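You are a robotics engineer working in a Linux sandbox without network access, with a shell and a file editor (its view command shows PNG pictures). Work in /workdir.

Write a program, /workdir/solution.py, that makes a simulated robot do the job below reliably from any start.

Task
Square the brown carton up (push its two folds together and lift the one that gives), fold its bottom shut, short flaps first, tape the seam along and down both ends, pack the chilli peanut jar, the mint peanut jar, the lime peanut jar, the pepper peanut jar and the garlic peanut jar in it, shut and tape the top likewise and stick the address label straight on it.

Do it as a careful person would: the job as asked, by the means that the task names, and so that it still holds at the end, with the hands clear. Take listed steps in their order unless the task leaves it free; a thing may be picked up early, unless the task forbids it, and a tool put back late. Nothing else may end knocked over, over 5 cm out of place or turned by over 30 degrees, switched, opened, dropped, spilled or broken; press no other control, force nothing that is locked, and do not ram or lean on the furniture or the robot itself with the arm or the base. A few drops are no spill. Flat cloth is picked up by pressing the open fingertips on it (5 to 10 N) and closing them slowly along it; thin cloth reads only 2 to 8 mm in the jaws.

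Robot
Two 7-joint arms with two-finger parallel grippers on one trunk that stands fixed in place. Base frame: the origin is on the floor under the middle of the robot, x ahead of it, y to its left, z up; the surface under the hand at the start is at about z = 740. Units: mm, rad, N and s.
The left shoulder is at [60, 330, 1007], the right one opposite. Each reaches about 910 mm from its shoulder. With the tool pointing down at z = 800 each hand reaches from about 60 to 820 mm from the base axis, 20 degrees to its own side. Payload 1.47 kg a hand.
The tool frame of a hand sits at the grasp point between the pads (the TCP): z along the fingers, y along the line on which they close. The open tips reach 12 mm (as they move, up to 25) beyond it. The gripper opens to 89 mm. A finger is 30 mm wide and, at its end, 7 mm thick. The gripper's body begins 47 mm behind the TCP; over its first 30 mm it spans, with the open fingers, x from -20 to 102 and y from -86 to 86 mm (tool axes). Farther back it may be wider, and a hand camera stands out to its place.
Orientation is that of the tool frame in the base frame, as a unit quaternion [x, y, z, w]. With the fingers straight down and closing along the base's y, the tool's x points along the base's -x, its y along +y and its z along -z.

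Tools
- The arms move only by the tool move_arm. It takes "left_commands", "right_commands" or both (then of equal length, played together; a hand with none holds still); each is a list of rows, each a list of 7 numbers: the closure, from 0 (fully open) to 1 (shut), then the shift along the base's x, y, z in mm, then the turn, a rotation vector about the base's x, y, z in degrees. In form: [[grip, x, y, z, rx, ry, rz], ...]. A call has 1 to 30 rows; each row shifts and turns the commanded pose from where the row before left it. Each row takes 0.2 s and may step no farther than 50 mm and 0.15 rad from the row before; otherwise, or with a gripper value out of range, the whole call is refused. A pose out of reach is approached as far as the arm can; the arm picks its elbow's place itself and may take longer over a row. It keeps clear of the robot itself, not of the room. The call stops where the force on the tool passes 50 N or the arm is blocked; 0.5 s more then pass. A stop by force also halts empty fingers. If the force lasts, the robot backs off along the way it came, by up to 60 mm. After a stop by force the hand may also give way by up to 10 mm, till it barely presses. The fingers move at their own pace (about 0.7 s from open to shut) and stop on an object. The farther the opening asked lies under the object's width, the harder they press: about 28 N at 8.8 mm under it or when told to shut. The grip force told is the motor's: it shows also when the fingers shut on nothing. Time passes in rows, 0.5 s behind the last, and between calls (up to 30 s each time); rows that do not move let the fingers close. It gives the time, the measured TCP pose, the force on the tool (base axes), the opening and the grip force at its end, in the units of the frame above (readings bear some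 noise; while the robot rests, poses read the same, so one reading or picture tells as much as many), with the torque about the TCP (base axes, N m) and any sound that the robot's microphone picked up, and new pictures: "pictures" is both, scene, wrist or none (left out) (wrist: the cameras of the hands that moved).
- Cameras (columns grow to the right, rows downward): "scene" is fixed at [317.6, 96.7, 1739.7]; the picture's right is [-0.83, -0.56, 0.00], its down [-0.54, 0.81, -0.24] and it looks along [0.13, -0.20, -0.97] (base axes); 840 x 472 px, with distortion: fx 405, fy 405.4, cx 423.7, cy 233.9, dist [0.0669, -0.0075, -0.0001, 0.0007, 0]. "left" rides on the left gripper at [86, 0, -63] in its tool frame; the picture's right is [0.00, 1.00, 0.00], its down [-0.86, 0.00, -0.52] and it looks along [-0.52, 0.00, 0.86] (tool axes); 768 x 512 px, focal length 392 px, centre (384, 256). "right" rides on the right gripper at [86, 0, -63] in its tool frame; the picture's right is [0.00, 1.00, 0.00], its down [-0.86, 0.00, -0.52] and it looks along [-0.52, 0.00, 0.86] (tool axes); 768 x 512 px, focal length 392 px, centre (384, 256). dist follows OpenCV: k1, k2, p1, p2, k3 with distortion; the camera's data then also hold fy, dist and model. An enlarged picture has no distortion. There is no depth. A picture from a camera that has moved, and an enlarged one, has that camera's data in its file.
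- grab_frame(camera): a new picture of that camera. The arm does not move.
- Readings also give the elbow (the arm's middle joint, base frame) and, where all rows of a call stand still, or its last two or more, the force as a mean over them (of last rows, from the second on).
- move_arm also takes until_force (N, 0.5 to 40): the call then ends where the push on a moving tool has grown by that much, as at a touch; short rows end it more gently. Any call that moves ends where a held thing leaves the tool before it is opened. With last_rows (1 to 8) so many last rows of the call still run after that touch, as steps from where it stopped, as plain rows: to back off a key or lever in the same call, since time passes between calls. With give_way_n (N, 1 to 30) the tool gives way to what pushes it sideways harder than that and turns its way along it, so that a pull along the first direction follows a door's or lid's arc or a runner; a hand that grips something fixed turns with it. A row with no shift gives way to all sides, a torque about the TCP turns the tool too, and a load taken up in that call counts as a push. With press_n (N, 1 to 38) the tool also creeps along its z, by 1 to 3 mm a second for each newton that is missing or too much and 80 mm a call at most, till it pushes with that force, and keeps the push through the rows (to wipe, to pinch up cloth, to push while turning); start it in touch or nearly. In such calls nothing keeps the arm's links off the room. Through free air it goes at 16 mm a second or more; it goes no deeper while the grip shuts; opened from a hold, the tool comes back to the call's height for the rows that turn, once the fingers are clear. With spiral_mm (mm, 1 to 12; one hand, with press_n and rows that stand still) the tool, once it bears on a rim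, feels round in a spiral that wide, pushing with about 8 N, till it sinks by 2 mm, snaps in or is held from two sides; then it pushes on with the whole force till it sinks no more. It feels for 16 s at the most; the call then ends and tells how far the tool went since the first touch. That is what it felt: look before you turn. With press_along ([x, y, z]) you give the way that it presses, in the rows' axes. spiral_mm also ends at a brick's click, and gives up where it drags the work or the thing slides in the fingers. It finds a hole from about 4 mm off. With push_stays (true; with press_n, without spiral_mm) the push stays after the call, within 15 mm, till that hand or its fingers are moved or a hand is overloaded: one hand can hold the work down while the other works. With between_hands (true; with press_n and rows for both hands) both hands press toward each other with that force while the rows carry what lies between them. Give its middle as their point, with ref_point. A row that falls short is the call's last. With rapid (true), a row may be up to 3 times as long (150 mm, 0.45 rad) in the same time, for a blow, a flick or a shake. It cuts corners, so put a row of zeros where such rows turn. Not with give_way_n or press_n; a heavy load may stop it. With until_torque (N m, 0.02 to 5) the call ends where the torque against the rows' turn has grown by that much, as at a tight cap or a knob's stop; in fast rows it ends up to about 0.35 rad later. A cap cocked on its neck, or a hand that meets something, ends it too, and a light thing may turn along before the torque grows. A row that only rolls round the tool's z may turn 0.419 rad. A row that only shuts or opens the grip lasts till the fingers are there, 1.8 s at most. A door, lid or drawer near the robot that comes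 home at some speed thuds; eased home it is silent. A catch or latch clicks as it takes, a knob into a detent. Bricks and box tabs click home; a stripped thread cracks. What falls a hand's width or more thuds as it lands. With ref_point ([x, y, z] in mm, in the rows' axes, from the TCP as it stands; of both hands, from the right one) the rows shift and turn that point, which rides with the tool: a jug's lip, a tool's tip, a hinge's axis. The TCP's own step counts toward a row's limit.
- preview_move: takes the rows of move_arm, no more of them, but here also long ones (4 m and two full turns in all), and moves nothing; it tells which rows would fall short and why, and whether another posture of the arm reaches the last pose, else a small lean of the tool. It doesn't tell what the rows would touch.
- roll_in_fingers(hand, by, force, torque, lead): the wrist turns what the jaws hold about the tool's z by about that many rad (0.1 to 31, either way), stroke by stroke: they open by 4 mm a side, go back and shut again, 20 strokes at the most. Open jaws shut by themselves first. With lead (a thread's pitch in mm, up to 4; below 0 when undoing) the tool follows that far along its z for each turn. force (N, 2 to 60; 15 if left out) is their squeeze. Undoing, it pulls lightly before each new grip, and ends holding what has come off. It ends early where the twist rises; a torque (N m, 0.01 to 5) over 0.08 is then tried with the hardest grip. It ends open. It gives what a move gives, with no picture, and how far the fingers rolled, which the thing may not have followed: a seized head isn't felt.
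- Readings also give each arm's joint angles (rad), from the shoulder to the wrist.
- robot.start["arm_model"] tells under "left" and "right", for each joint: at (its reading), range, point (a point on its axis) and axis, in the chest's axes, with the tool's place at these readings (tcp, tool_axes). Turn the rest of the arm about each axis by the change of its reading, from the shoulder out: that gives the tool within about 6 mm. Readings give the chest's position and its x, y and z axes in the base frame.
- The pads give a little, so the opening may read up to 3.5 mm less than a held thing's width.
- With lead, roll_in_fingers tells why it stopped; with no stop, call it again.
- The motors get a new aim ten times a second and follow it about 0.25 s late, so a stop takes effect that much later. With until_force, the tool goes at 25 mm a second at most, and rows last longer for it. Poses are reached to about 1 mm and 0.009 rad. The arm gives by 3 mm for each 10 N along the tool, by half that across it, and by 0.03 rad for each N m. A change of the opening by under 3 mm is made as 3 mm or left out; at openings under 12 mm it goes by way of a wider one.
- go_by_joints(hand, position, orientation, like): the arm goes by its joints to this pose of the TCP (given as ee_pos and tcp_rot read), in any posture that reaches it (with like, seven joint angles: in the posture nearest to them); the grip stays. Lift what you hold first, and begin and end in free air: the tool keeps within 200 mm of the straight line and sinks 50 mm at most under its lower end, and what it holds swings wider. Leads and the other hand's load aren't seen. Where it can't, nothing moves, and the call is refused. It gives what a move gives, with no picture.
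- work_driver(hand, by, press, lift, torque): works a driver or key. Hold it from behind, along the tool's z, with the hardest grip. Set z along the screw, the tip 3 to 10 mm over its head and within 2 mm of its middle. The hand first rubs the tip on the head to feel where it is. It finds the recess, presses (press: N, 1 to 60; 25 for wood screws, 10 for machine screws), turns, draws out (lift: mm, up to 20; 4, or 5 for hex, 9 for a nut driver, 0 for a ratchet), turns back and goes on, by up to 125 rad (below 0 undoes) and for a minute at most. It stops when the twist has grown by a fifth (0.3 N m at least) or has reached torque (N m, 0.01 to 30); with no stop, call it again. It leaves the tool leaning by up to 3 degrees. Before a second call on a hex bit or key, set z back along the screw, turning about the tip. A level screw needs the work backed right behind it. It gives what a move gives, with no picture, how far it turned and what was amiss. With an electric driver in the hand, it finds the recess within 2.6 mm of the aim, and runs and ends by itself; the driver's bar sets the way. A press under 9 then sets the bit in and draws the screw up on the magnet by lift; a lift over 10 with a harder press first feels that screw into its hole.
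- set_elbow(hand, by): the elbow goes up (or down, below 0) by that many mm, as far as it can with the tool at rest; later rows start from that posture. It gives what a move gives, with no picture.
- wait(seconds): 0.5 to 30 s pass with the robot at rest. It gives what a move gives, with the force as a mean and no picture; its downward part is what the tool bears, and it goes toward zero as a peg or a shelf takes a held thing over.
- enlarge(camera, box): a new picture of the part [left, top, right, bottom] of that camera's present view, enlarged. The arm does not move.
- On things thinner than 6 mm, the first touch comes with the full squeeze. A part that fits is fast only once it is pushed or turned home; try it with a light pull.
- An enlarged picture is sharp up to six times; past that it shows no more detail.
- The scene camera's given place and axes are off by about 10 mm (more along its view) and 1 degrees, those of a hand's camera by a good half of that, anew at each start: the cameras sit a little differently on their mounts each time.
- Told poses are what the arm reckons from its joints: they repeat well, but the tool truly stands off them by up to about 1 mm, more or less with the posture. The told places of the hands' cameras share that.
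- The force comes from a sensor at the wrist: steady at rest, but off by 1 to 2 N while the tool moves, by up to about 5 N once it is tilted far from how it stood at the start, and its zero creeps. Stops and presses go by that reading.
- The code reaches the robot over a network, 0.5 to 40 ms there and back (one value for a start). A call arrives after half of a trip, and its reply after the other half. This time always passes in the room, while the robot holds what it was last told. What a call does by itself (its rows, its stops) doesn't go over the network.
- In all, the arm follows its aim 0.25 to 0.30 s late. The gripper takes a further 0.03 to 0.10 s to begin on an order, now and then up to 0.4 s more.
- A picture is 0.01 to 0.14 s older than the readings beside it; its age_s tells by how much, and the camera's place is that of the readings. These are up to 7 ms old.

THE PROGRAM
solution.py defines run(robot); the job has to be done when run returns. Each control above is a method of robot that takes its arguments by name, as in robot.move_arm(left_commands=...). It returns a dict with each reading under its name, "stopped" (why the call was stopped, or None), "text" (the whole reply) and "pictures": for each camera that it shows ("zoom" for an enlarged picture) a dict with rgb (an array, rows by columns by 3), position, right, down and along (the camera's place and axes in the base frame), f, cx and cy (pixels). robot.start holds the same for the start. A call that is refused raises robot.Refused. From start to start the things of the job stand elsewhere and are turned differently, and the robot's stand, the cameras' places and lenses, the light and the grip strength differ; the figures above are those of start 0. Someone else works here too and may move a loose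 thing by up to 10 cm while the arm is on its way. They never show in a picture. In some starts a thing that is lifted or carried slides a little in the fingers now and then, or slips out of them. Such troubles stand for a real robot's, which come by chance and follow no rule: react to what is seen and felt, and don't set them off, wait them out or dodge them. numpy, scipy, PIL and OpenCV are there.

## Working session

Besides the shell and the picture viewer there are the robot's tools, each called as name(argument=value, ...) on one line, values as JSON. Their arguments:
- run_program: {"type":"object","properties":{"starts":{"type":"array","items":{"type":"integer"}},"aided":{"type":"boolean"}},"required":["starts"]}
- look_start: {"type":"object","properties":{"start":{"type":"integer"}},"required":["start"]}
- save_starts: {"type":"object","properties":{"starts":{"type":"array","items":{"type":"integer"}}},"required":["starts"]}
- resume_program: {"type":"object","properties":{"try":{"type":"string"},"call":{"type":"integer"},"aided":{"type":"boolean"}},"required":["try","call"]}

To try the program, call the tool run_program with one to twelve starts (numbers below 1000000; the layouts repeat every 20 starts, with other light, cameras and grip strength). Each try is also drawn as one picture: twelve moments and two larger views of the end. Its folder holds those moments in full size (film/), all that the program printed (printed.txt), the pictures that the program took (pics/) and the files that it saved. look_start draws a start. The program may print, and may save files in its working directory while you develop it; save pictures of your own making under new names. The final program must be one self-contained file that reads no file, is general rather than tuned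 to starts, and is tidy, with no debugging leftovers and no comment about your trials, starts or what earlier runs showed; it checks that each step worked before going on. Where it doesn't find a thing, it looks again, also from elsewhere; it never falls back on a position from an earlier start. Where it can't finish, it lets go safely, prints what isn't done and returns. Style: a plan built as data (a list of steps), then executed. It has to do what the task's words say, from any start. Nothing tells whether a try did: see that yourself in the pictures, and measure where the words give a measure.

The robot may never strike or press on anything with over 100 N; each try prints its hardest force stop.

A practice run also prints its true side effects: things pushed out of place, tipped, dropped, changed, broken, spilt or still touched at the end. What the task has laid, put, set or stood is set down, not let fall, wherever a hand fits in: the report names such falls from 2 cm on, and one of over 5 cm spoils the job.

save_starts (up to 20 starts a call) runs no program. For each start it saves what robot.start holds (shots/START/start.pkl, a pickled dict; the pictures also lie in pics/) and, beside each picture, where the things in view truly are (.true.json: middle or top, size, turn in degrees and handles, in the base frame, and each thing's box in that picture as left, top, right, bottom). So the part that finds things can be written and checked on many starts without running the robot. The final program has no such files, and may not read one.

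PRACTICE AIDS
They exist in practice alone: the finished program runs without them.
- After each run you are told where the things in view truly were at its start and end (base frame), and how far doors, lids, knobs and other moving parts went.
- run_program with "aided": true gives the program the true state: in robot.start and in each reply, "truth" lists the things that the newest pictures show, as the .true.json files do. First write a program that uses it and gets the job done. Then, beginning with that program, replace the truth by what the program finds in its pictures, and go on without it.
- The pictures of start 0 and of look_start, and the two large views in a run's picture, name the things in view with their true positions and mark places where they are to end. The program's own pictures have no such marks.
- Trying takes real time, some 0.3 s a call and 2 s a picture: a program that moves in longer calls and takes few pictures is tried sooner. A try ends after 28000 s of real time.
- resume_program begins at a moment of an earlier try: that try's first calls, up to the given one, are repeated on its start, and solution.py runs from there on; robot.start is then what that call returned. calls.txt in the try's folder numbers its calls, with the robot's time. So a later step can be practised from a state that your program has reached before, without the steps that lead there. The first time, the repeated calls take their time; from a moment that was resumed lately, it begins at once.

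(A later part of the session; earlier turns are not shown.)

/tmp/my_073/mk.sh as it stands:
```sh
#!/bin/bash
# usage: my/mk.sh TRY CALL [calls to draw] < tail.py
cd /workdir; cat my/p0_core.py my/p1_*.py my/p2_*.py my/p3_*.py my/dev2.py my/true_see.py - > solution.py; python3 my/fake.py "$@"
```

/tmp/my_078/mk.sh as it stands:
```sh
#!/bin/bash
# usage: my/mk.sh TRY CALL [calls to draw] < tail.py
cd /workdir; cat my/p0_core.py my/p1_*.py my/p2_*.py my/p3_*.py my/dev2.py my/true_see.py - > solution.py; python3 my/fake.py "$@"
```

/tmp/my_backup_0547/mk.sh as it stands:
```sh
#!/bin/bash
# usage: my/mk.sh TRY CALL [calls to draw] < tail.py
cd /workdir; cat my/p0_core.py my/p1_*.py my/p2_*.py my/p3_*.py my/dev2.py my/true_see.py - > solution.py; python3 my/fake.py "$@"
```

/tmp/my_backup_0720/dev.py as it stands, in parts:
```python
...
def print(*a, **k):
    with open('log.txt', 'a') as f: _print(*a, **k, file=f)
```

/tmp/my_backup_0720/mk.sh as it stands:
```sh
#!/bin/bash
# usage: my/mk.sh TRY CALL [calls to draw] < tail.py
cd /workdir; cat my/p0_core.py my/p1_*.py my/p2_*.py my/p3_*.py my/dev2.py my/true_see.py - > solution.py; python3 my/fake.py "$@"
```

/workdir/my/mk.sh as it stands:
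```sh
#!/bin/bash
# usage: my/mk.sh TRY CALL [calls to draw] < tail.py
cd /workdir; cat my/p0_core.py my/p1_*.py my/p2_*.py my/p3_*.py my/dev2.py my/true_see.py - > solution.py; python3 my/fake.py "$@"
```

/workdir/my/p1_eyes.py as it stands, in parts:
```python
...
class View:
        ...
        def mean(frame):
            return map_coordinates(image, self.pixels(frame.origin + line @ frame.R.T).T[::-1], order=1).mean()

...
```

save_starts(starts=[200,201,202,203,204,205,206,207,208,209,210,211,212,213,214,215,216,217,218,219])

```text
shots/200: start.pkl, pics/000_scene.true.json, pics/000_right.true.json, pics/000_left.true.json
shots/201: start.pkl, pics/000_scene.true.json, pics/000_right.true.json, pics/000_left.true.json
shots/202: start.pkl, pics/000_scene.true.json, pics/000_right.true.json, pics/000_left.true.json
shots/203: start.pkl, pics/000_scene.true.json, pics/000_right.true.json, pics/000_left.true.json
shots/204: start.pkl, pics/000_scene.true.json, pics/000_right.true.json, pics/000_left.true.json
shots/205: start.pkl, pics/000_scene.true.json, pics/000_right.true.json, pics/000_left.true.json
shots/206: start.pkl, pics/000_scene.true.json, pics/000_right.true.json, pics/000_left.true.json
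shots/207: start.pkl, pics/000_scene.true.json, pics/000_right.true.json, pics/000_left.true.json
shots/208: start.pkl, pics/000_scene.true.json, pics/000_right.true.json, pics/000_left.true.json
shots/209: start.pkl, pics/000_scene.true.json, pics/000_right.true.json, pics/000_left.true.json
shots/210: start.pkl, pics/000_scene.true.json, pics/000_right.true.json, pics/000_left.true.json
shots/211: start.pkl, pics/000_scene.true.json, pics/000_right.true.json, pics/000_left.true.json
shots/212: start.pkl, pics/000_scene.true.json, pics/000_right.true.json, pics/000_left.true.json
shots/213: start.pkl, pics/000_scene.true.json, pics/000_right.true.json, pics/000_left.true.json
shots/214: start.pkl, pics/000_scene.true.json, pics/000_right.true.json, pics/000_left.true.json
shots/215: start.pkl, pics/000_scene.true.json, pics/000_right.true.json, pics/000_left.true.json
shots/216: start.pkl, pics/000_scene.true.json, pics/000_right.true.json, pics/000_left.true.json
shots/217: start.pkl, pics/000_scene.true.json, pics/000_right.true.json, pics/000_left.true.json
shots/218: start.pkl, pics/000_scene.true.json, pics/000_right.true.json, pics/000_left.true.json
shots/219: start.pkl, pics/000_scene.true.json, pics/000_right.true.json, pics/000_left.true.json
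```

save_starts(starts=[220,221,222,223,224,225,226,227,228,229,230,231,232,233,234,235,236,237,238,239])

```text
shots/220: start.pkl, pics/000_scene.true.json, pics/000_right.true.json, pics/000_left.true.json
shots/221: start.pkl, pics/000_scene.true.json, pics/000_right.true.json, pics/000_left.true.json
shots/222: start.pkl, pics/000_scene.true.json, pics/000_right.true.json, pics/000_left.true.json
shots/223: start.pkl, pics/000_scene.true.json, pics/000_right.true.json, pics/000_left.true.json
shots/224: start.pkl, pics/000_scene.true.json, pics/000_right.true.json, pics/000_left.true.json
shots/225: start.pkl, pics/000_scene.true.json, pics/000_right.true.json, pics/000_left.true.json
shots/226: start.pkl, pics/000_scene.true.json, pics/000_right.true.json, pics/000_left.true.json
shots/227: start.pkl, pics/000_scene.true.json, pics/000_right.true.json, pics/000_left.true.json
shots/228: start.pkl, pics/000_scene.true.json, pics/000_right.true.json, pics/000_left.true.json
shots/229: start.pkl, pics/000_scene.true.json, pics/000_right.true.json, pics/000_left.true.json
shots/230: start.pkl, pics/000_scene.true.json, pics/000_right.true.json, pics/000_left.true.json
shots/231: start.pkl, pics/000_scene.true.json, pics/000_right.true.json, pics/000_left.true.json
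shots/232: start.pkl, pics/000_scene.true.json, pics/000_right.true.json, pics/000_left.true.json
shots/233: start.pkl, pics/000_scene.true.json, pics/000_right.true.json, pics/000_left.true.json
shots/234: start.pkl, pics/000_scene.true.json, pics/000_right.true.json, pics/000_left.true.json
shots/235: start.pkl, pics/000_scene.true.json, pics/000_right.true.json, pics/000_left.true.json
shots/236: start.pkl, pics/000_scene.true.json, pics/000_right.true.json, pics/000_left.true.json
shots/237: start.pkl, pics/000_scene.true.json, pics/000_right.true.json, pics/000_left.true.json
shots/238: start.pkl, pics/000_scene.true.json, pics/000_right.true.json, pics/000_left.true.json
shots/239: start.pkl, pics/000_scene.true.json, pics/000_right.true.json, pics/000_left.true.json
```

save_starts(starts=[240,241,242,243,244,245,246,247,248,249,250,251,252,253,254,255,256,257,258,259])

```text
shots/240: start.pkl, pics/000_scene.true.json, pics/000_right.true.json, pics/000_left.true.json
shots/241: start.pkl, pics/000_scene.true.json, pics/000_right.true.json, pics/000_left.true.json
shots/242: start.pkl, pics/000_scene.true.json, pics/000_right.true.json, pics/000_left.true.json
shots/243: start.pkl, pics/000_scene.true.json, pics/000_right.true.json, pics/000_left.true.json
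shots/244: start.pkl, pics/000_scene.true.json, pics/000_right.true.json, pics/000_left.true.json
shots/245: start.pkl, pics/000_scene.true.json, pics/000_right.true.json, pics/000_left.true.json
shots/246: start.pkl, pics/000_scene.true.json, pics/000_right.true.json, pics/000_left.true.json
shots/247: start.pkl, pics/000_scene.true.json, pics/000_right.true.json, pics/000_left.true.json
shots/248: start.pkl, pics/000_scene.true.json, pics/000_right.true.json, pics/000_left.true.json
shots/249: start.pkl, pics/000_scene.true.json, pics/000_right.true.json, pics/000_left.true.json
shots/250: start.pkl, pics/000_scene.true.json, pics/000_right.true.json, pics/000_left.true.json
shots/251: start.pkl, pics/000_scene.true.json, pics/000_right.true.json, pics/000_left.true.json
shots/252: start.pkl, pics/000_scene.true.json, pics/000_right.true.json, pics/000_left.true.json
shots/253: start.pkl, pics/000_scene.true.json, pics/000_right.true.json, pics/000_left.true.json
shots/254: start.pkl, pics/000_scene.true.json, pics/000_right.true.json, pics/000_left.true.json
shots/255: start.pkl, pics/000_scene.true.json, pics/000_right.true.json, pics/000_left.true.json
shots/256: start.pkl, pics/000_scene.true.json, pics/000_right.true.json, pics/000_left.true.json
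shots/257: start.pkl, pics/000_scene.true.json, pics/000_right.true.json, pics/000_left.true.json
shots/258: start.pkl, pics/000_scene.true.json, pics/000_right.true.json, pics/000_left.true.json
shots/259: start.pkl, pics/000_scene.true.json, pics/000_right.true.json, pics/000_left.true.json
```

save_starts(starts=[260,261,262,263,264,265,266,267,268,269,270,271,272,273,274,275,276,277,278,279])

```text
shots/260: start.pkl, pics/000_scene.true.json, pics/000_right.true.json, pics/000_left.true.json
shots/261: start.pkl, pics/000_scene.true.json, pics/000_right.true.json, pics/000_left.true.json
shots/262: start.pkl, pics/000_scene.true.json, pics/000_right.true.json, pics/000_left.true.json
shots/263: start.pkl, pics/000_scene.true.json, pics/000_right.true.json, pics/000_left.true.json
shots/264: start.pkl, pics/000_scene.true.json, pics/000_right.true.json, pics/000_left.true.json
shots/265: start.pkl, pics/000_scene.true.json, pics/000_right.true.json, pics/000_left.true.json
shots/266: start.pkl, pics/000_scene.true.json, pics/000_right.true.json, pics/000_left.true.json
shots/267: start.pkl, pics/000_scene.true.json, pics/000_right.true.json, pics/000_left.true.json
shots/268: start.pkl, pics/000_scene.true.json, pics/000_right.true.json, pics/000_left.true.json
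shots/269: start.pkl, pics/000_scene.true.json, pics/000_right.true.json, pics/000_left.true.json
shots/270: start.pkl, pics/000_scene.true.json, pics/000_right.true.json, pics/000_left.true.json
shots/271: start.pkl, pics/000_scene.true.json, pics/000_right.true.json, pics/000_left.true.json
shots/272: start.pkl, pics/000_scene.true.json, pics/000_right.true.json, pics/000_left.true.json
shots/273: start.pkl, pics/000_scene.true.json, pics/000_right.true.json, pics/000_left.true.json
shots/274: start.pkl, pics/000_scene.true.json, pics/000_right.true.json, pics/000_left.true.json
shots/275: start.pkl, pics/000_scene.true.json, pics/000_right.true.json, pics/000_left.true.json
shots/276: start.pkl, pics/000_scene.true.json, pics/000_right.true.json, pics/000_left.true.json
shots/277: start.pkl, pics/000_scene.true.json, pics/000_right.true.json, pics/000_left.true.json
shots/278: start.pkl, pics/000_scene.true.json, pics/000_right.true.json, pics/000_left.true.json
shots/279: start.pkl, pics/000_scene.true.json, pics/000_right.true.json, pics/000_left.true.json
```

```bash
cd /workdir; cat > /tmp/light.py <<'E'
import glob,cv2,numpy as np
S={}
for d in glob.glob('shots/*'):
    s=int(d[6:])
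    for c in ('left','right'):
        im=cv2.imread(f'{d}/pics/000_{c}.png')[...,::-1].astype(float); g=im.mean(2)
        f=np.r_[im[440:480,165:185].reshape(-1,3),im[440:480,585:605].reshape(-1,3)]; l=np.log(np.median(f,0)+6)
        hp=g-cv2.GaussianBlur(g,(0,0),1.5)
        S[s,c]=dict(bright=np.median(g),finger=f.mean(),sat=(im.max(2)>250).mean()*100,r=l[0]-l[1],b=l[2]-l[1],noise=np.median(np.abs(hp))/np.median(g)*100,sharp=np.percentile(np.abs(hp),99.7)/np.median(g)*100)
for k in ('bright','finger','sat','r','b','noise','sharp'):
    v=sorted((x[k],n) for n,x in S.items())
    F=lambda v:' '.join('%d%s:%.2f'%(n[0],n[1][0],a) for a,n in v)
    print(k,F(v[:5]),'| med %.2f |'%v[len(v)//2][0],F(v[-5:]))
E
python3 /tmp/light.py
```

```text
bright 205r:97.67 272r:100.33 229l:101.33 243l:102.00 224r:104.00 | med 129.33 | 258l:161.67 223r:163.33 236r:163.33 15l:180.33 6r:186.33
finger 261r:25.95 263l:27.27 205r:28.99 222r:30.80 278r:31.19 | med 44.83 | 247r:78.68 9l:79.24 210r:79.81 216l:112.66 237l:124.06
sat 1r:0.00 6l:0.00 7r:0.00 13l:0.00 16r:0.00 | med 0.62 | 10r:6.59 228r:7.39 236r:7.54 15l:11.00 6r:12.43
r 255l:-0.15 14l:-0.09 10l:-0.08 12l:-0.07 12r:-0.07 | med 0.02 | 19r:0.10 233l:0.10 227r:0.11 256r:0.12 202r:0.13
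b 256r:-0.17 263r:-0.15 208l:-0.15 233l:-0.14 209l:-0.14 | med -0.04 | 229l:0.05 235l:0.06 241l:0.06 12l:0.06 255l:0.07
noise 7l:0.36 236r:0.40 11l:0.41 228l:0.41 223l:0.41 | med 0.75 | 239r:1.41 17l:1.44 208l:1.48 266r:1.52 1l:1.53
sharp 236l:17.15 267l:18.38 228l:18.63 270r:18.72 236r:18.98 | med 36.07 | 277r:73.20 267r:73.44 239r:74.20 239l:75.37 203l:79.57
```

```bash
cd /workdir; my/mk.sh 6 0 < /dev/null | tail -1
```

```text
dry ok 458 calls 735 s {'left': array([-0.1, -0. ,  0.4,  2.6, -0.9, -0.4,  2.2]), 'right': array([ 0.2, -0. ,  0.1,  2. , -0. ,  1.2,  1. ])}
```

run_program(starts=[6,15,205,255,256,208,236,237], aided=true)

```text
start 6: the program ran to its end; ended at 819 s after 443 calls; force stops 0; side effects: none; picture: runs/093_start6/film.png
truly, at the start (base frame, mm): brown carton middle [448.0, -125.0, 742.0], turned -79.0 degrees; chilli peanut jar middle [353.0, 171.0, 788.0], turned -101.0 degrees; brown carton inside top [404.0, -133.0, 838.0], turned -79.0 degrees; mint peanut jar middle [395.0, 77.0, 788.0], turned -92.0 degrees; lime peanut jar middle [445.0, 168.0, 788.0], turned -83.0 degrees; pepper peanut jar middle [487.0, 74.0, 788.0], turned -101.0 degrees; garlic peanut jar middle [537.0, 164.0, 788.0], turned -92.0 degrees; address label middle [691.0, 98.0, 815.0], turned -87.0 degrees; jar board middle [443.0, 122.0, 745.0], turned -92.0 degrees; brown carton left bottom flap middle [351.0, -123.0, 749.0], turned to 0.0 degrees (shut 90.0, open 0.0); brown carton front bottom flap middle [351.0, -144.0, 742.0], turned to 0.0 degrees (shut 90.0, open 0.0); brown carton left wall middle [444.0, -105.0, 749.0], turned to 2.0 degrees (shut 90.0, open 0.0); brown carton left top flap middle [538.0, -88.0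, 749.0], turned to 0.0 degrees (shut 90.0, open 0.0); brown carton front top flap middle [545.0, -107.0, 742.0], turned to 0.0 degrees (shut 90.0, open 0.0); brown carton back bottom flap middle [386.0, -330.0, 752.0], turned to 0.0 degrees (shut 90.0, open 0.0); brown carton back wall middle [484.0, -312.0, 752.0], turned to 178.0 degrees (shut 90.0, open 0.0)
truly, at the end (base frame, mm): brown carton middle [444.0, -222.0, 792.0], turned 136.0 degrees; address label middle [477.0, -181.0, 845.0], turned -134.0 degrees; brown carton front top flap middle [478.0, -187.0, 843.0], turned to 90.2 degrees (shut 90.0, open 0.0); brown carton left top flap middle [558.0, -198.0, 839.0], turned to 89.9 degrees (shut 90.0, open 0.0); brown carton back top flap middle [540.0, -113.0, 843.0], turned to 90.2 degrees (shut 90.0, open 0.0); brown carton right top flap middle [461.0, -101.0, 839.0], turned to 89.9 degrees (shut 90.0, open 0.0); brown carton right wall middle [425.0, -69.0, 792.0], turned to 88.0 degrees (shut 90.0, open 0.0); brown carton left wall middle [594.0, -231.0, 792.0], turned to 88.0 degrees (shut 90.0, open 0.0); brown carton back wall middle [574.0, -78.0, 792.0], turned to 92.0 degrees (shut 90.0, open 0.0); jar board middle [443.0, 122.0, 745.0], turned -92.0 degrees; label feeder middle [717.0, 99.0, 777.0], turned -87.0 degrees; leaflet middle [841.0, -190.0, 873.0], turned -90.0 degrees; red tape gun middle [468.0, -528.0, 769.0], turned 14.0 degrees
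truly, parts that move: brown carton left bottom flap turns from 90 (shut) to 0 (open) degrees: 0 at the start, -0.1 to 90 on the way, 89.8 at the end; brown carton front bottom flap turns from 90 (shut) to 0 (open) degrees: 0 at the start, -10.9 to 90.3 on the way, 90 at the end; brown carton left wall turns from 90 (shut) to 0 (open) degrees: 2 at the start, 2 to 128 on the way, 88 at the end; brown carton left top flap turns from 90 (shut) to 0 (open) degrees: 0 at the start, -0.4 to 91.2 on the way, 89.9 at the end; brown carton front top flap turns from 90 (shut) to 0 (open) degrees: 0 at the start, -0.9 to 90.3 on the way, 90.2 at the end; brown carton back bottom flap turns from 90 (shut) to 0 (open) degrees: 0 at the start, -11 to 90.3 on the way, 90 at the end; brown carton back wall turns from 90 (shut) to 0 (open) degrees: 178 at the start, 52 to 178 on the way, 92 at the end; brown carton back top flap turns from 90 (shut) to 0 (open) degrees: 0 at the start, 0 to 90.3 on the way, 90.2 at the end

start 15: the program ran to its end; ended at 501 s after 279 calls; force stops 0; side effects: none; picture: runs/093_start15/film.png
truly, at the start (base frame, mm): brown carton middle [475.0, -125.0, 742.0], turned -90.0 degrees; chilli peanut jar middle [373.0, 166.0, 788.0], turned -99.0 degrees; brown carton inside top [430.0, -125.0, 838.0], turned -90.0 degrees; mint peanut jar middle [419.0, 74.0, 788.0], turned -90.0 degrees; lime peanut jar middle [465.0, 166.0, 788.0], turned -81.0 degrees; pepper peanut jar middle [511.0, 74.0, 788.0], turned -99.0 degrees; garlic peanut jar middle [557.0, 166.0, 788.0], turned -90.0 degrees; address label middle [669.0, 85.0, 815.0], turned -90.0 degrees; brown carton left bottom flap middle [380.0, -105.0,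 749.0], turned to 0.0 degrees (shut 90.0, open 0.0); brown carton front bottom flap middle [376.0, -125.0, 742.0], turned to 0.0 degrees (shut 90.0, open 0.0); brown carton left wall middle [475.0, -105.0, 749.0], turned to 2.0 degrees (shut 90.0, open 0.0); jar board middle [465.0, 120.0, 745.0], turned -90.0 degrees; brown carton back bottom flap middle [376.0, -315.0, 752.0], turned to 0.0 degrees (shut 90.0, open 0.0); brown carton back wall middle [475.0, -315.0, 752.0], turned to 178.0 degrees (shut 90.0, open 0.0); brown carton left top flap middle [570.0, -105.0, 749.0], turned to 0.0 degrees (shut 90.0, open 0.0); brown carton front top flap middle [574.0, -125.0, 742.0], turned to 0.0 degrees (shut 90.0, open 0.0)
truly, at the end (base frame, mm): brown carton middle [347.0, -174.0, 792.0], turned 108.0 degrees; chilli peanut jar middle [462.0, -210.0, 785.0], turned -110.0 degrees; brown carton inside top [439.0, -143.0, 748.0], turned 108.0 degrees; mint peanut jar middle [436.0, -139.0, 783.0], turned -139.0 degrees; lime peanut jar middle [439.0, -126.0, 861.0], turned 21.0 degrees; pepper peanut jar middle [511.0, 74.0, 788.0], turned -99.0 degrees; address label middle [669.0, 85.0, 815.0], turned -90.0 degrees; brown carton left top flap middle [475.0, -251.0, 887.0], turned to 0.2 degrees (shut 90.0, open 0.0); brown carton back top flap middle [528.0, -106.0, 891.0], turned to 1.4 degrees (shut 90.0, open 0.0); brown carton front top flap middle [348.0, -173.0, 891.0], turned to 1.2 degrees (shut 90.0, open 0.0); brown carton right top flap middle [401.0, -29.0, 887.0], turned to -0.1 degrees (shut 90.0, open 0.0); brown carton left wall middle [475.0, -251.0, 792.0], turned to 88.0 degrees (shut 90.0, open 0.0); red tape gun middle [505.0, -537.0,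 769.0], turned 0.0 degrees; brown carton left bottom flap middle [458.0, -205.0, 745.0], turned to 89.8 degrees (shut 90.0, open 0.0); brown carton back wall middle [529.0, -106.0, 792.0], turned to 92.0 degrees (shut 90.0, open 0.0)
truly, parts that move: brown carton left bottom flap turns from 90 (shut) to 0 (open) degrees: 0 at the start, -0.1 to 90 on the way, 89.8 at the end; brown carton front bottom flap turns from 90 (shut) to 0 (open) degrees: 0 at the start, -4.8 to 90.3 on the way, 90 at the end; brown carton left wall turns from 90 (shut) to 0 (open) degrees: 2 at the start, 2 to 128.1 on the way, 88 at the end; brown carton back bottom flap turns from 90 (shut) to 0 (open) degrees: 0 at the start, -4.5 to 90.3 on the way, 90 at the end; brown carton back wall turns from 90 (shut) to 0 (open) degrees: 178 at the start, 51.9 to 178 on the way, 92 at the end; brown carton left top flap turns from 90 (shut) to 0 (open) degrees: 0 at the start, -0.3 to 0.2 on the way, 0.2 at the end; brown carton front top flap turns from 90 (shut) to 0 (open) degrees: 0 at the start, 0 to 1.2 on the way, 1.2 at the end; brown carton back top flap turns from 90 (shut) to 0 (open) degrees: 0 at the start, 0 to 3.2 on the way, 1.4 at the end

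start 205: the program ran to its end; ended at 414 s after 145 calls; force stops 0; side effects: none; picture: runs/093_start205/film.png
truly, at the start (base frame, mm): brown carton middle [506.0, -149.0, 742.0], turned -85.0 degrees; chilli peanut jar middle [363.0, 168.0, 788.0], turned -98.0 degrees; brown carton inside top [462.0, -153.0, 838.0], turned -85.0 degrees; mint peanut jar middle [411.0, 77.0, 788.0], turned -89.0 degrees; lime peanut jar middle [455.0, 171.0, 788.0], turned -80.0 degrees; pepper peanut jar middle [503.0, 80.0, 788.0], turned -98.0 degrees; garlic peanut jar middle [547.0, 173.0, 788.0], turned -89.0 degrees; address label middle [696.0, 90.0, 815.0], turned -98.0 degrees; jar board middle [456.0, 125.0, 745.0], turned -89.0 degrees; brown carton left bottom flap middle [410.0, -137.0, 749.0], turned to 0.0 degrees (shut 90.0, open 0.0); brown carton left wall middle [505.0, -129.0, 749.0], turned to 2.0 degrees (shut 90.0, open 0.0); brown carton front bottom flap middle [408.0, -158.0, 742.0], turned to 0.0 degrees (shut 90.0, open 0.0); brown carton left top flap middle [599.0, -121.0, 749.0], turned to 0.0 degrees (shut 90.0, open 0.0); brown carton front top flap middle [605.0, -141.0, 742.0], turned to 0.0 degrees (shut 90.0, open 0.0); brown carton back bottom flap middle [424.0, -347.0, 752.0], turned to 0.0 degrees (shut 90.0, open 0.0); brown carton back wall middle [522.0, -339.0, 752.0], turned to 178.0 degrees (shut 90.0, open 0.0)
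truly, at the end (base frame, mm): brown carton middle [582.0, -73.0, 886.0], turned 134.0 degrees; chilli peanut jar middle [363.0, 168.0, 788.0], turned -98.0 degrees; brown carton inside top [512.0, -140.0, 931.0], turned 134.0 degrees; mint peanut jar middle [411.0, 77.0, 788.0], turned -89.0 degrees; lime peanut jar middle [455.0, 171.0, 788.0], turned -80.0 degrees; pepper peanut jar middle [503.0, 80.0, 788.0], turned -98.0 degrees; garlic peanut jar middle [547.0, 173.0, 788.0], turned -89.0 degrees; address label middle [696.0, 90.0, 815.0], turned -98.0 degrees; brown carton right bottom flap middle [461.0, -89.0, 934.0], turned to 89.0 degrees (shut 90.0, open 0.0); brown carton back bottom flap middle [466.0, -176.0, 966.0], turned to 53.0 degrees (shut 90.0, open 0.0); brown carton front bottom flap middle [554.0, -100.0, 966.0], turned to 52.9 degrees (shut 90.0, open 0.0); brown carton right wall middle [429.0, -54.0, 886.0], turned to 88.2 degrees (shut 90.0, open 0.0); brown carton left bottom flap middle [558.0, -187.0, 934.0], turned to 88.9 degrees (shut 90.0, open 0.0); brown carton back wall middle [438.0, -203.0, 886.0], turned to 91.8 degrees (shut 90.0, open 0.0); brown carton left wall middle [590.0, -222.0, 886.0], turned to 88.2 degrees (shut 90.0, open 0.0); brown carton right top flap middle [430.0, -54.0, 792.0], turned to 1.0 degrees (shut 90.0, open 0.0)
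truly, parts that move: brown carton left bottom flap turns from 90 (shut) to 0 (open) degrees: 0 at the start, -0.2 to 90 on the way, 88.9 at the end; brown carton left wall turns from 90 (shut) to 0 (open) degrees: 2 at the start, 2 to 128.3 on the way, 88.2 at the end; brown carton front bottom flap turns from 90 (shut) to 0 (open) degrees: 0 at the start, -4.6 to 90.2 on the way, 52.9 at the end; brown carton left top flap turns from 90 (shut) to 0 (open) degrees: 0 at the start, 0 to 0.1 on the way, 0.1 at the end; brown carton front top flap turns from 90 (shut) to 0 (open) degrees: 0 at the start, 0 to 0 on the way, 0 at the end; brown carton back bottom flap turns from 90 (shut) to 0 (open) degrees: 0 at the start, -3.9 to 90.3 on the way, 53 at the end; brown carton back wall turns from 90 (shut) to 0 (open) degrees: 178 at the start, 51.7 to 178 on the way, 91.8 at the end; brown carton back top flap turns from 90 (shut) to 0 (open) degrees: 0 at the start, 0 to 2.4 on the way, 1.8 at the end

start 255: the program ran to its end; ended at 469 s after 262 calls; force stops 0; side effects: none; picture: runs/093_start255/film.png
truly, at the start (base frame, mm): brown carton middle [475.0, -125.0, 742.0], turned -90.0 degrees; chilli peanut jar middle [373.0, 166.0, 788.0], turned -99.0 degrees; brown carton inside top [430.0, -125.0, 838.0], turned -90.0 degrees; mint peanut jar middle [419.0, 74.0, 788.0], turned -90.0 degrees; lime peanut jar middle [465.0, 166.0, 788.0], turned -81.0 degrees; pepper peanut jar middle [511.0, 74.0, 788.0], turned -99.0 degrees; garlic peanut jar middle [557.0, 166.0, 788.0], turned -90.0 degrees; address label middle [669.0, 85.0, 815.0], turned -90.0 degrees; jar board middle [465.0, 120.0, 745.0], turned -90.0 degrees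; brown carton left bottom flap middle [380.0, -105.0, 749.0], turned to 0.0 degrees (shut 90.0, open 0.0); brown carton front bottom flap middle [376.0, -125.0, 742.0], turned to 0.0 degrees (shut 90.0, open 0.0); brown carton left wall middle [475.0, -105.0, 749.0], turned to 2.0 degrees (shut 90.0, open 0.0); brown carton left top flap middle [570.0, -105.0, 749.0], turned to 0.0 degrees (shut 90.0, open 0.0); brown carton back bottom flap middle [376.0, -315.0, 752.0], turned to 0.0 degrees (shut 90.0, open 0.0); brown carton front top flap middle [574.0, -125.0, 742.0], turned to 0.0 degrees (shut 90.0, open 0.0); brown carton back wall middle [475.0, -315.0, 752.0], turned to 178.0 degrees (shut 90.0, open 0.0)
truly, at the end (base frame, mm): brown carton middle [339.0, -174.0, 792.0], turned 108.0 degrees; chilli peanut jar middle [454.0, -210.0, 785.0], turned 174.0 degrees; brown carton inside top [431.0, -144.0, 748.0], turned 108.0 degrees; mint peanut jar middle [458.0, -213.0, 861.0], turned -22.0 degrees; lime peanut jar middle [465.0, 166.0, 788.0], turned -81.0 degrees; pepper peanut jar middle [511.0, 74.0, 788.0], turned -99.0 degrees; garlic peanut jar middle [557.0, 166.0, 788.0], turned -90.0 degrees; address label middle [669.0, 85.0, 815.0], turned -90.0 degrees; brown carton left top flap middle [467.0, -252.0, 887.0], turned to 0.4 degrees (shut 90.0, open 0.0); brown carton back top flap middle [521.0, -109.0, 891.0], turned to 1.3 degrees (shut 90.0, open 0.0); brown carton front top flap middle [340.0, -174.0, 891.0], turned to 1.2 degrees (shut 90.0, open 0.0); brown carton left wall middle [467.0, -252.0, 792.0], turned to 88.0 degrees (shut 90.0, open 0.0); brown carton right top flap middle [394.0, -30.0, 887.0], turned to 0.0 degrees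 (shut 90.0, open 0.0); red tape gun middle [504.0, -536.0, 769.0], turned 0.0 degrees; brown carton left bottom flap middle [450.0, -207.0, 745.0], turned to 89.8 degrees (shut 90.0, open 0.0); brown carton back wall middle [522.0, -108.0, 792.0], turned to 92.0 degrees (shut 90.0, open 0.0)
truly, parts that move: brown carton left bottom flap turns from 90 (shut) to 0 (open) degrees: 0 at the start, 0 to 90 on the way, 89.8 at the end; brown carton front bottom flap turns from 90 (shut) to 0 (open) degrees: 0 at the start, -5.3 to 90.3 on the way, 90.1 at the end; brown carton left wall turns from 90 (shut) to 0 (open) degrees: 2 at the start, 2 to 128 on the way, 88 at the end; brown carton left top flap turns from 90 (shut) to 0 (open) degrees: 0 at the start, 0 to 0.5 on the way, 0.4 at the end; brown carton back bottom flap turns from 90 (shut) to 0 (open) degrees: 0 at the start, -5 to 90.3 on the way, 90.1 at the end; brown carton front top flap turns from 90 (shut) to 0 (open) degrees: 0 at the start, 0 to 1.2 on the way, 1.2 at the end; brown carton back wall turns from 90 (shut) to 0 (open) degrees: 178 at the start, 52 to 178 on the way, 92 at the end; brown carton back top flap turns from 90 (shut) to 0 (open) degrees: 0 at the start, 0 to 3.5 on the way, 1.3 at the end

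start 256: the program ran to its end; ended at 822 s after 441 calls; force stops 0; side effects: none; picture: runs/093_start256/film.png
truly, at the start (base frame, mm): brown carton middle [475.0, -125.0, 742.0], turned -90.0 degrees; chilli peanut jar middle [373.0, 166.0, 788.0], turned -99.0 degrees; brown carton inside top [430.0, -125.0, 838.0], turned -90.0 degrees; mint peanut jar middle [419.0, 74.0, 788.0], turned -90.0 degrees; lime peanut jar middle [465.0, 166.0, 788.0], turned -81.0 degrees; pepper peanut jar middle [511.0, 74.0, 788.0], turned -99.0 degrees; garlic peanut jar middle [557.0, 166.0, 788.0], turned -90.0 degrees; address label middle [669.0, 85.0, 815.0], turned -90.0 degrees; brown carton left bottom flap middle [380.0, -105.0, 749.0], turned to 0.0 degrees (shut 90.0, open 0.0); brown carton front bottom flap middle [376.0, -125.0, 742.0], turned to 0.0 degrees (shut 90.0, open 0.0); brown carton left wall middle [475.0, -105.0, 749.0], turned to 2.0 degrees (shut 90.0, open 0.0); jar board middle [465.0, 120.0, 745.0], turned -90.0 degrees; brown carton left top flap middle [570.0, -105.0, 749.0], turned to 0.0 degrees (shut 90.0, open 0.0); brown carton front top flap middle [574.0, -125.0, 742.0], turned to 0.0 degrees (shut 90.0, open 0.0); brown carton back bottom flap middle [376.0, -315.0, 752.0], turned to 0.0 degrees (shut 90.0, open 0.0); brown carton back wall middle [475.0, -315.0, 752.0], turned to 178.0 degrees (shut 90.0, open 0.0)
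truly, at the end (base frame, mm): brown carton middle [449.0, -220.0, 792.0], turned 137.0 degrees; address label middle [482.0, -180.0, 845.0], turned -133.0 degrees; brown carton front top flap middle [482.0, -185.0, 843.0], turned to 90.1 degrees (shut 90.0, open 0.0); brown carton left top flap middle [562.0, -195.0, 839.0], turned to 89.9 degrees (shut 90.0, open 0.0); brown carton back top flap middle [543.0, -109.0, 843.0], turned to 90.2 degrees (shut 90.0, open 0.0); brown carton right top flap middle [463.0, -99.0, 839.0], turned to 89.9 degrees (shut 90.0, open 0.0); brown carton right wall middle [427.0, -67.0, 792.0], turned to 88.0 degrees (shut 90.0, open 0.0); brown carton left wall middle [598.0, -226.0, 792.0], turned to 88.0 degrees (shut 90.0, open 0.0); brown carton back wall middle [576.0, -74.0, 792.0], turned to 92.0 degrees (shut 90.0, open 0.0); jar board middle [465.0, 120.0, 745.0], turned -90.0 degrees; label feeder middle [695.0, 85.0, 777.0], turned -90.0 degrees; leaflet middle [845.0, -220.0, 873.0], turned -90.0 degrees; red tape gun middle [504.0, -537.0, 769.0], turned 0.0 degrees
truly, parts that move: brown carton left bottom flap turns from 90 (shut) to 0 (open) degrees: 0 at the start, -0.1 to 90 on the way, 89.8 at the end; brown carton front bottom flap turns from 90 (shut) to 0 (open) degrees: 0 at the start, -4.4 to 90.3 on the way, 90 at the end; brown carton left wall turns from 90 (shut) to 0 (open) degrees: 2 at the start, 2 to 128.3 on the way, 88 at the end; brown carton left top flap turns from 90 (shut) to 0 (open) degrees: 0 at the start, -0.2 to 91.4 on the way, 89.9 at the end; brown carton front top flap turns from 90 (shut) to 0 (open) degrees: 0 at the start, -0.5 to 90.3 on the way, 90.1 at the end; brown carton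 back bottom flap turns from 90 (shut) to 0 (open) degrees: 0 at the start, -3.9 to 90.3 on the way, 90 at the end; brown carton back wall turns from 90 (shut) to 0 (open) degrees: 178 at the start, 51.7 to 178 on the way, 92 at the end; brown carton back top flap turns from 90 (shut) to 0 (open) degrees: 0 at the start, 0 to 90.3 on the way, 90.2 at the end

start 208: the program ran to its end; ended at 701 s after 383 calls; force stops 0; side effects: none; picture: runs/093_start208/film.png
truly, at the start (base frame, mm): brown carton middle [444.0, -131.0, 742.0], turned -84.0 degrees; chilli peanut jar middle [347.0, 170.0, 788.0], turned -102.0 degrees; brown carton inside top [399.0, -135.0, 838.0], turned -84.0 degrees; mint peanut jar middle [389.0, 76.0, 788.0], turned -93.0 degrees; lime peanut jar middle [439.0, 166.0, 788.0], turned -84.0 degrees; pepper peanut jar middle [481.0, 72.0, 788.0], turned -102.0 degrees; garlic peanut jar middle [531.0, 162.0, 788.0], turned -93.0 degrees; address label middle [673.0, 81.0, 815.0], turned -96.0 degrees; brown carton left wall middle [442.0, -111.0, 749.0], turned to 2.0 degrees (shut 90.0, open 0.0); brown carton left bottom flap middle [347.0, -120.0, 749.0], turned to 0.0 degrees (shut 90.0, open 0.0); brown carton front bottom flap middle [345.0, -141.0, 742.0], turned to 0.0 degrees (shut 90.0, open 0.0); brown carton left top flap middle [536.0, -102.0, 749.0], turned to 0.0 degrees (shut 90.0, open 0.0); brown carton front top flap middle [542.0, -122.0, 742.0], turned to 0.0 degrees (shut 90.0, open 0.0); brown carton back wall middle [462.0, -320.0, 752.0], turned to 178.0 degrees (shut 90.0, open 0.0); brown carton back bottom flap middle [364.0, -330.0, 752.0], turned to 0.0 degrees (shut 90.0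, open 0.0); brown carton back top flap middle [561.0, -310.0, 752.0], turned to 0.0 degrees (shut 90.0, open 0.0)
truly, at the end (base frame, mm): brown carton middle [347.0, -176.0, 792.0], turned 110.0 degrees; chilli peanut jar middle [465.0, -212.0, 785.0], turned -111.0 degrees; brown carton inside top [438.0, -143.0, 748.0], turned 110.0 degrees; mint peanut jar middle [440.0, -140.0, 785.0], turned -141.0 degrees; lime peanut jar middle [422.0, -81.0, 785.0], turned 33.0 degrees; pepper peanut jar middle [507.0, -151.0, 785.0], turned -30.0 degrees; garlic peanut jar middle [645.0, 170.0, 766.0], turned -44.0 degrees; address label middle [673.0, 81.0, 815.0], turned -96.0 degrees; label feeder middle [699.0, 78.0, 777.0], turned -96.0 degrees; brown carton left top flap middle [476.0, -250.0, 887.0], turned to 0.0 degrees (shut 90.0, open 0.0); brown carton back top flap middle [526.0, -105.0, 891.0], turned to 1.3 degrees (shut 90.0, open 0.0); jar board middle [437.0, 120.0, 745.0], turned -93.0 degrees; brown carton right top flap middle [397.0, -30.0, 887.0], turned to -0.6 degrees (shut 90.0, open 0.0); brown carton front top flap middle [348.0, -175.0, 891.0], turned to 1.2 degrees (shut 90.0, open 0.0); brown carton back wall middle [527.0, -105.0, 792.0], turned to 92.0 degrees (shut 90.0, open 0.0); brown carton left wall middle [476.0, -250.0, 792.0], turned to 88.0 degrees (shut 90.0, open 0.0)
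truly, parts that move: brown carton left wall turns from 90 (shut) to 0 (open) degrees: 2 at the start, 2 to 128.3 on the way, 88 at the end; brown carton left bottom flap turns from 90 (shut) to 0 (open) degrees: 0 at the start, 0 to 90 on the way, 89.8 at the end; brown carton front bottom flap turns from 90 (shut) to 0 (open) degrees: 0 at the start, -5.5 to 90.3 on the way, 90.1 at the end; brown carton left top flap turns from 90 (shut) to 0 (open) degrees: 0 at the start, 0 to 0.1 on the way, 0 at the end; brown carton front top flap turns from 90 (shut) to 0 (open) degrees: 0 at the start, 0 to 1.2 on the way, 1.2 at the end; brown carton back wall turns from 90 (shut) to 0 (open) degrees: 178 at the start, 51.7 to 178 on the way, 92 at the end; brown carton back bottom flap turns from 90 (shut) to 0 (open) degrees: 0 at the start, -5.2 to 90.3 on the way, 90.1 at the end; brown carton back top flap turns from 90 (shut) to 0 (open) degrees: 0 at the start, 0 to 4.1 on the way, 1.3 at the end

start 236: the program ran to its end; ended at 834 s after 454 calls; force stops 0; side effects: none; picture: runs/093_start236/film.png
truly, at the start (base frame, mm): brown carton middle [475.0, -125.0, 742.0], turned -90.0 degrees; chilli peanut jar middle [373.0, 166.0, 788.0], turned -99.0 degrees; brown carton inside top [430.0, -125.0, 838.0], turned -90.0 degrees; mint peanut jar middle [419.0, 74.0, 788.0], turned -90.0 degrees; lime peanut jar middle [465.0, 166.0, 788.0], turned -81.0 degrees; pepper peanut jar middle [511.0, 74.0, 788.0], turned -99.0 degrees; garlic peanut jar middle [557.0, 166.0, 788.0], turned -90.0 degrees; address label middle [669.0, 85.0, 815.0], turned -90.0 degrees; brown carton left wall middle [475.0, -105.0, 749.0], turned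 to 2.0 degrees (shut 90.0, open 0.0); brown carton left bottom flap middle [380.0, -105.0, 749.0], turned to 0.0 degrees (shut 90.0, open 0.0); brown carton front bottom flap middle [376.0, -125.0, 742.0], turned to 0.0 degrees (shut 90.0, open 0.0); brown carton left top flap middle [570.0, -105.0, 749.0], turned to 0.0 degrees (shut 90.0, open 0.0); brown carton front top flap middle [574.0, -125.0, 742.0], turned to 0.0 degrees (shut 90.0, open 0.0); brown carton back wall middle [475.0, -315.0, 752.0], turned to 178.0 degrees (shut 90.0, open 0.0); brown carton back bottom flap middle [376.0, -315.0, 752.0], turned to 0.0 degrees (shut 90.0, open 0.0); brown carton back top flap middle [574.0, -315.0, 752.0], turned to 0.0 degrees (shut 90.0, open 0.0)
truly, at the end (base frame, mm): brown carton middle [446.0, -222.0, 792.0], turned 136.0 degrees; address label middle [480.0, -183.0, 845.0], turned -135.0 degrees; brown carton front top flap middle [480.0, -188.0, 843.0], turned to 90.1 degrees (shut 90.0, open 0.0); brown carton left top flap middle [560.0, -200.0, 839.0], turned to 89.9 degrees (shut 90.0, open 0.0); brown carton back top flap middle [543.0, -114.0, 843.0], turned to 90.1 degrees (shut 90.0, open 0.0); brown carton right top flap middle [463.0, -102.0, 839.0], turned to 89.9 degrees (shut 90.0, open 0.0); brown carton right wall middle [428.0, -69.0, 792.0], turned to 88.0 degrees (shut 90.0, open 0.0); brown carton left wall middle [595.0, -232.0, 792.0], turned to 88.0 degrees (shut 90.0, open 0.0); brown carton back wall middle [577.0, -79.0, 792.0], turned to 92.0 degrees (shut 90.0, open 0.0); jar board middle [465.0, 120.0, 745.0], turned -90.0 degrees; label feeder middle [695.0, 85.0, 777.0], turned -90.0 degrees; leaflet middle [845.0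, -220.0, 873.0], turned -90.0 degrees; red tape gun middle [506.0, -535.0, 769.0], turned 0.0 degrees
truly, parts that move: brown carton left wall turns from 90 (shut) to 0 (open) degrees: 2 at the start, 2 to 128.2 on the way, 88 at the end; brown carton left bottom flap turns from 90 (shut) to 0 (open) degrees: 0 at the start, 0 to 90 on the way, 89.8 at the end; brown carton front bottom flap turns from 90 (shut) to 0 (open) degrees: 0 at the start, -5.7 to 90.3 on the way, 90 at the end; brown carton left top flap turns from 90 (shut) to 0 (open) degrees: 0 at the start, -0.4 to 90.6 on the way, 89.9 at the end; brown carton front top flap turns from 90 (shut) to 0 (open) degrees: 0 at the start, -0.8 to 90.3 on the way, 90.1 at the end; brown carton back wall turns from 90 (shut) to 0 (open) degrees: 178 at the start, 51.8 to 178 on the way, 92 at the end; brown carton back bottom flap turns from 90 (shut) to 0 (open) degrees: 0 at the start, -5.4 to 90.3 on the way, 90 at the end; brown carton back top flap turns from 90 (shut) to 0 (open) degrees: 0 at the start, -0.1 to 90.3 on the way, 90.1 at the end

start 237: the program ran to its end; ended at 489 s after 273 calls; force stops 0; side effects: none; picture: runs/093_start237/film.png
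truly, at the start (base frame, mm): brown carton middle [475.0, -125.0, 742.0], turned -90.0 degrees; chilli peanut jar middle [373.0, 166.0, 788.0], turned -99.0 degrees; brown carton inside top [430.0, -125.0, 838.0], turned -90.0 degrees; mint peanut jar middle [419.0, 74.0, 788.0], turned -90.0 degrees; lime peanut jar middle [465.0, 166.0, 788.0], turned -81.0 degrees; pepper peanut jar middle [511.0, 74.0, 788.0], turned -99.0 degrees; garlic peanut jar middle [557.0, 166.0, 788.0], turned -90.0 degrees; address label middle [669.0, 85.0, 815.0], turned -90.0 degrees; jar board middle [465.0, 120.0, 745.0], turned -90.0 degrees; brown carton left bottom flap middle [380.0, -105.0, 749.0], turned to 0.0 degrees (shut 90.0, open 0.0); brown carton front bottom flap middle [376.0, -125.0, 742.0], turned to 0.0 degrees (shut 90.0, open 0.0); brown carton left wall middle [475.0, -105.0, 749.0], turned to 2.0 degrees (shut 90.0, open 0.0); brown carton back bottom flap middle [376.0, -315.0, 752.0], turned to 0.0 degrees (shut 90.0, open 0.0); brown carton back wall middle [475.0, -315.0, 752.0], turned to 178.0 degrees (shut 90.0, open 0.0); brown carton left top flap middle [570.0, -105.0, 749.0], turned to 0.0 degrees (shut 90.0, open 0.0); label feeder middle [695.0, 85.0, 777.0], turned -90.0 degrees
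truly, at the end (base frame, mm): brown carton middle [342.0, -174.0, 792.0], turned 108.0 degrees; chilli peanut jar middle [456.0, -209.0, 785.0], turned 175.0 degrees; brown carton inside top [434.0, -144.0, 748.0], turned 108.0 degrees; mint peanut jar middle [458.0, -203.0, 861.0], turned -137.0 degrees; lime peanut jar middle [465.0, 166.0, 788.0], turned -81.0 degrees; pepper peanut jar middle [511.0, 74.0, 788.0], turned -99.0 degrees; address label middle [669.0, 85.0, 815.0], turned -90.0 degrees; brown carton left top flap middle [470.0, -251.0, 887.0], turned to 0.1 degrees (shut 90.0, open 0.0); brown carton back top flap middle [522.0, -107.0, 891.0], turned to 1.4 degrees (shut 90.0, open 0.0); brown carton front top flap middle [343.0, -174.0, 891.0], turned to 1.2 degrees (shut 90.0, open 0.0); brown carton left wall middle [470.0, -251.0, 792.0], turned to 88.0 degrees (shut 90.0, open 0.0); brown carton right top flap middle [396.0, -30.0, 887.0], turned to 0.1 degrees (shut 90.0, open 0.0); red tape gun middle [503.0, -536.0, 769.0], turned 0.0 degrees; brown carton left bottom flap middle [453.0, -206.0, 745.0], turned to 89.8 degrees (shut 90.0, open 0.0); brown carton back wall middle [524.0, -107.0, 792.0], turned to 92.0 degrees (shut 90.0, open 0.0); brown carton front bottom flap middle [388.0, -159.0, 742.0], turned to 90.0 degrees (shut 90.0, open 0.0)
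truly, parts that move: brown carton left bottom flap turns from 90 (shut) to 0 (open) degrees: 0 at the start, -0.1 to 90 on the way, 89.8 at the end; brown carton front bottom flap turns from 90 (shut) to 0 (open) degrees: 0 at the start, -6.1 to 90.3 on the way, 90 at the end; brown carton left wall turns from 90 (shut) to 0 (open) degrees: 2 at the start, 2 to 128.2 on the way, 88 at the end; brown carton back bottom flap turns from 90 (shut) to 0 (open) degrees: 0 at the start, -5.7 to 90.3 on the way, 90 at the end; brown carton back wall turns from 90 (shut) to 0 (open) degrees: 178 at the start, 51.8 to 178 on the way, 92 at the end; brown carton left top flap turns from 90 (shut) to 0 (open) degrees: 0 at the start, 0 to 0.2 on the way, 0.1 at the end; brown carton front top flap turns from 90 (shut) to 0 (open) degrees: 0 at the start, -0.1 to 1.2 on the way, 1.2 at the end; brown carton back top flap turns from 90 (shut) to 0 (open) degrees: 0 at the start, 0 to 3.7 on the way, 1.4 at the end
```

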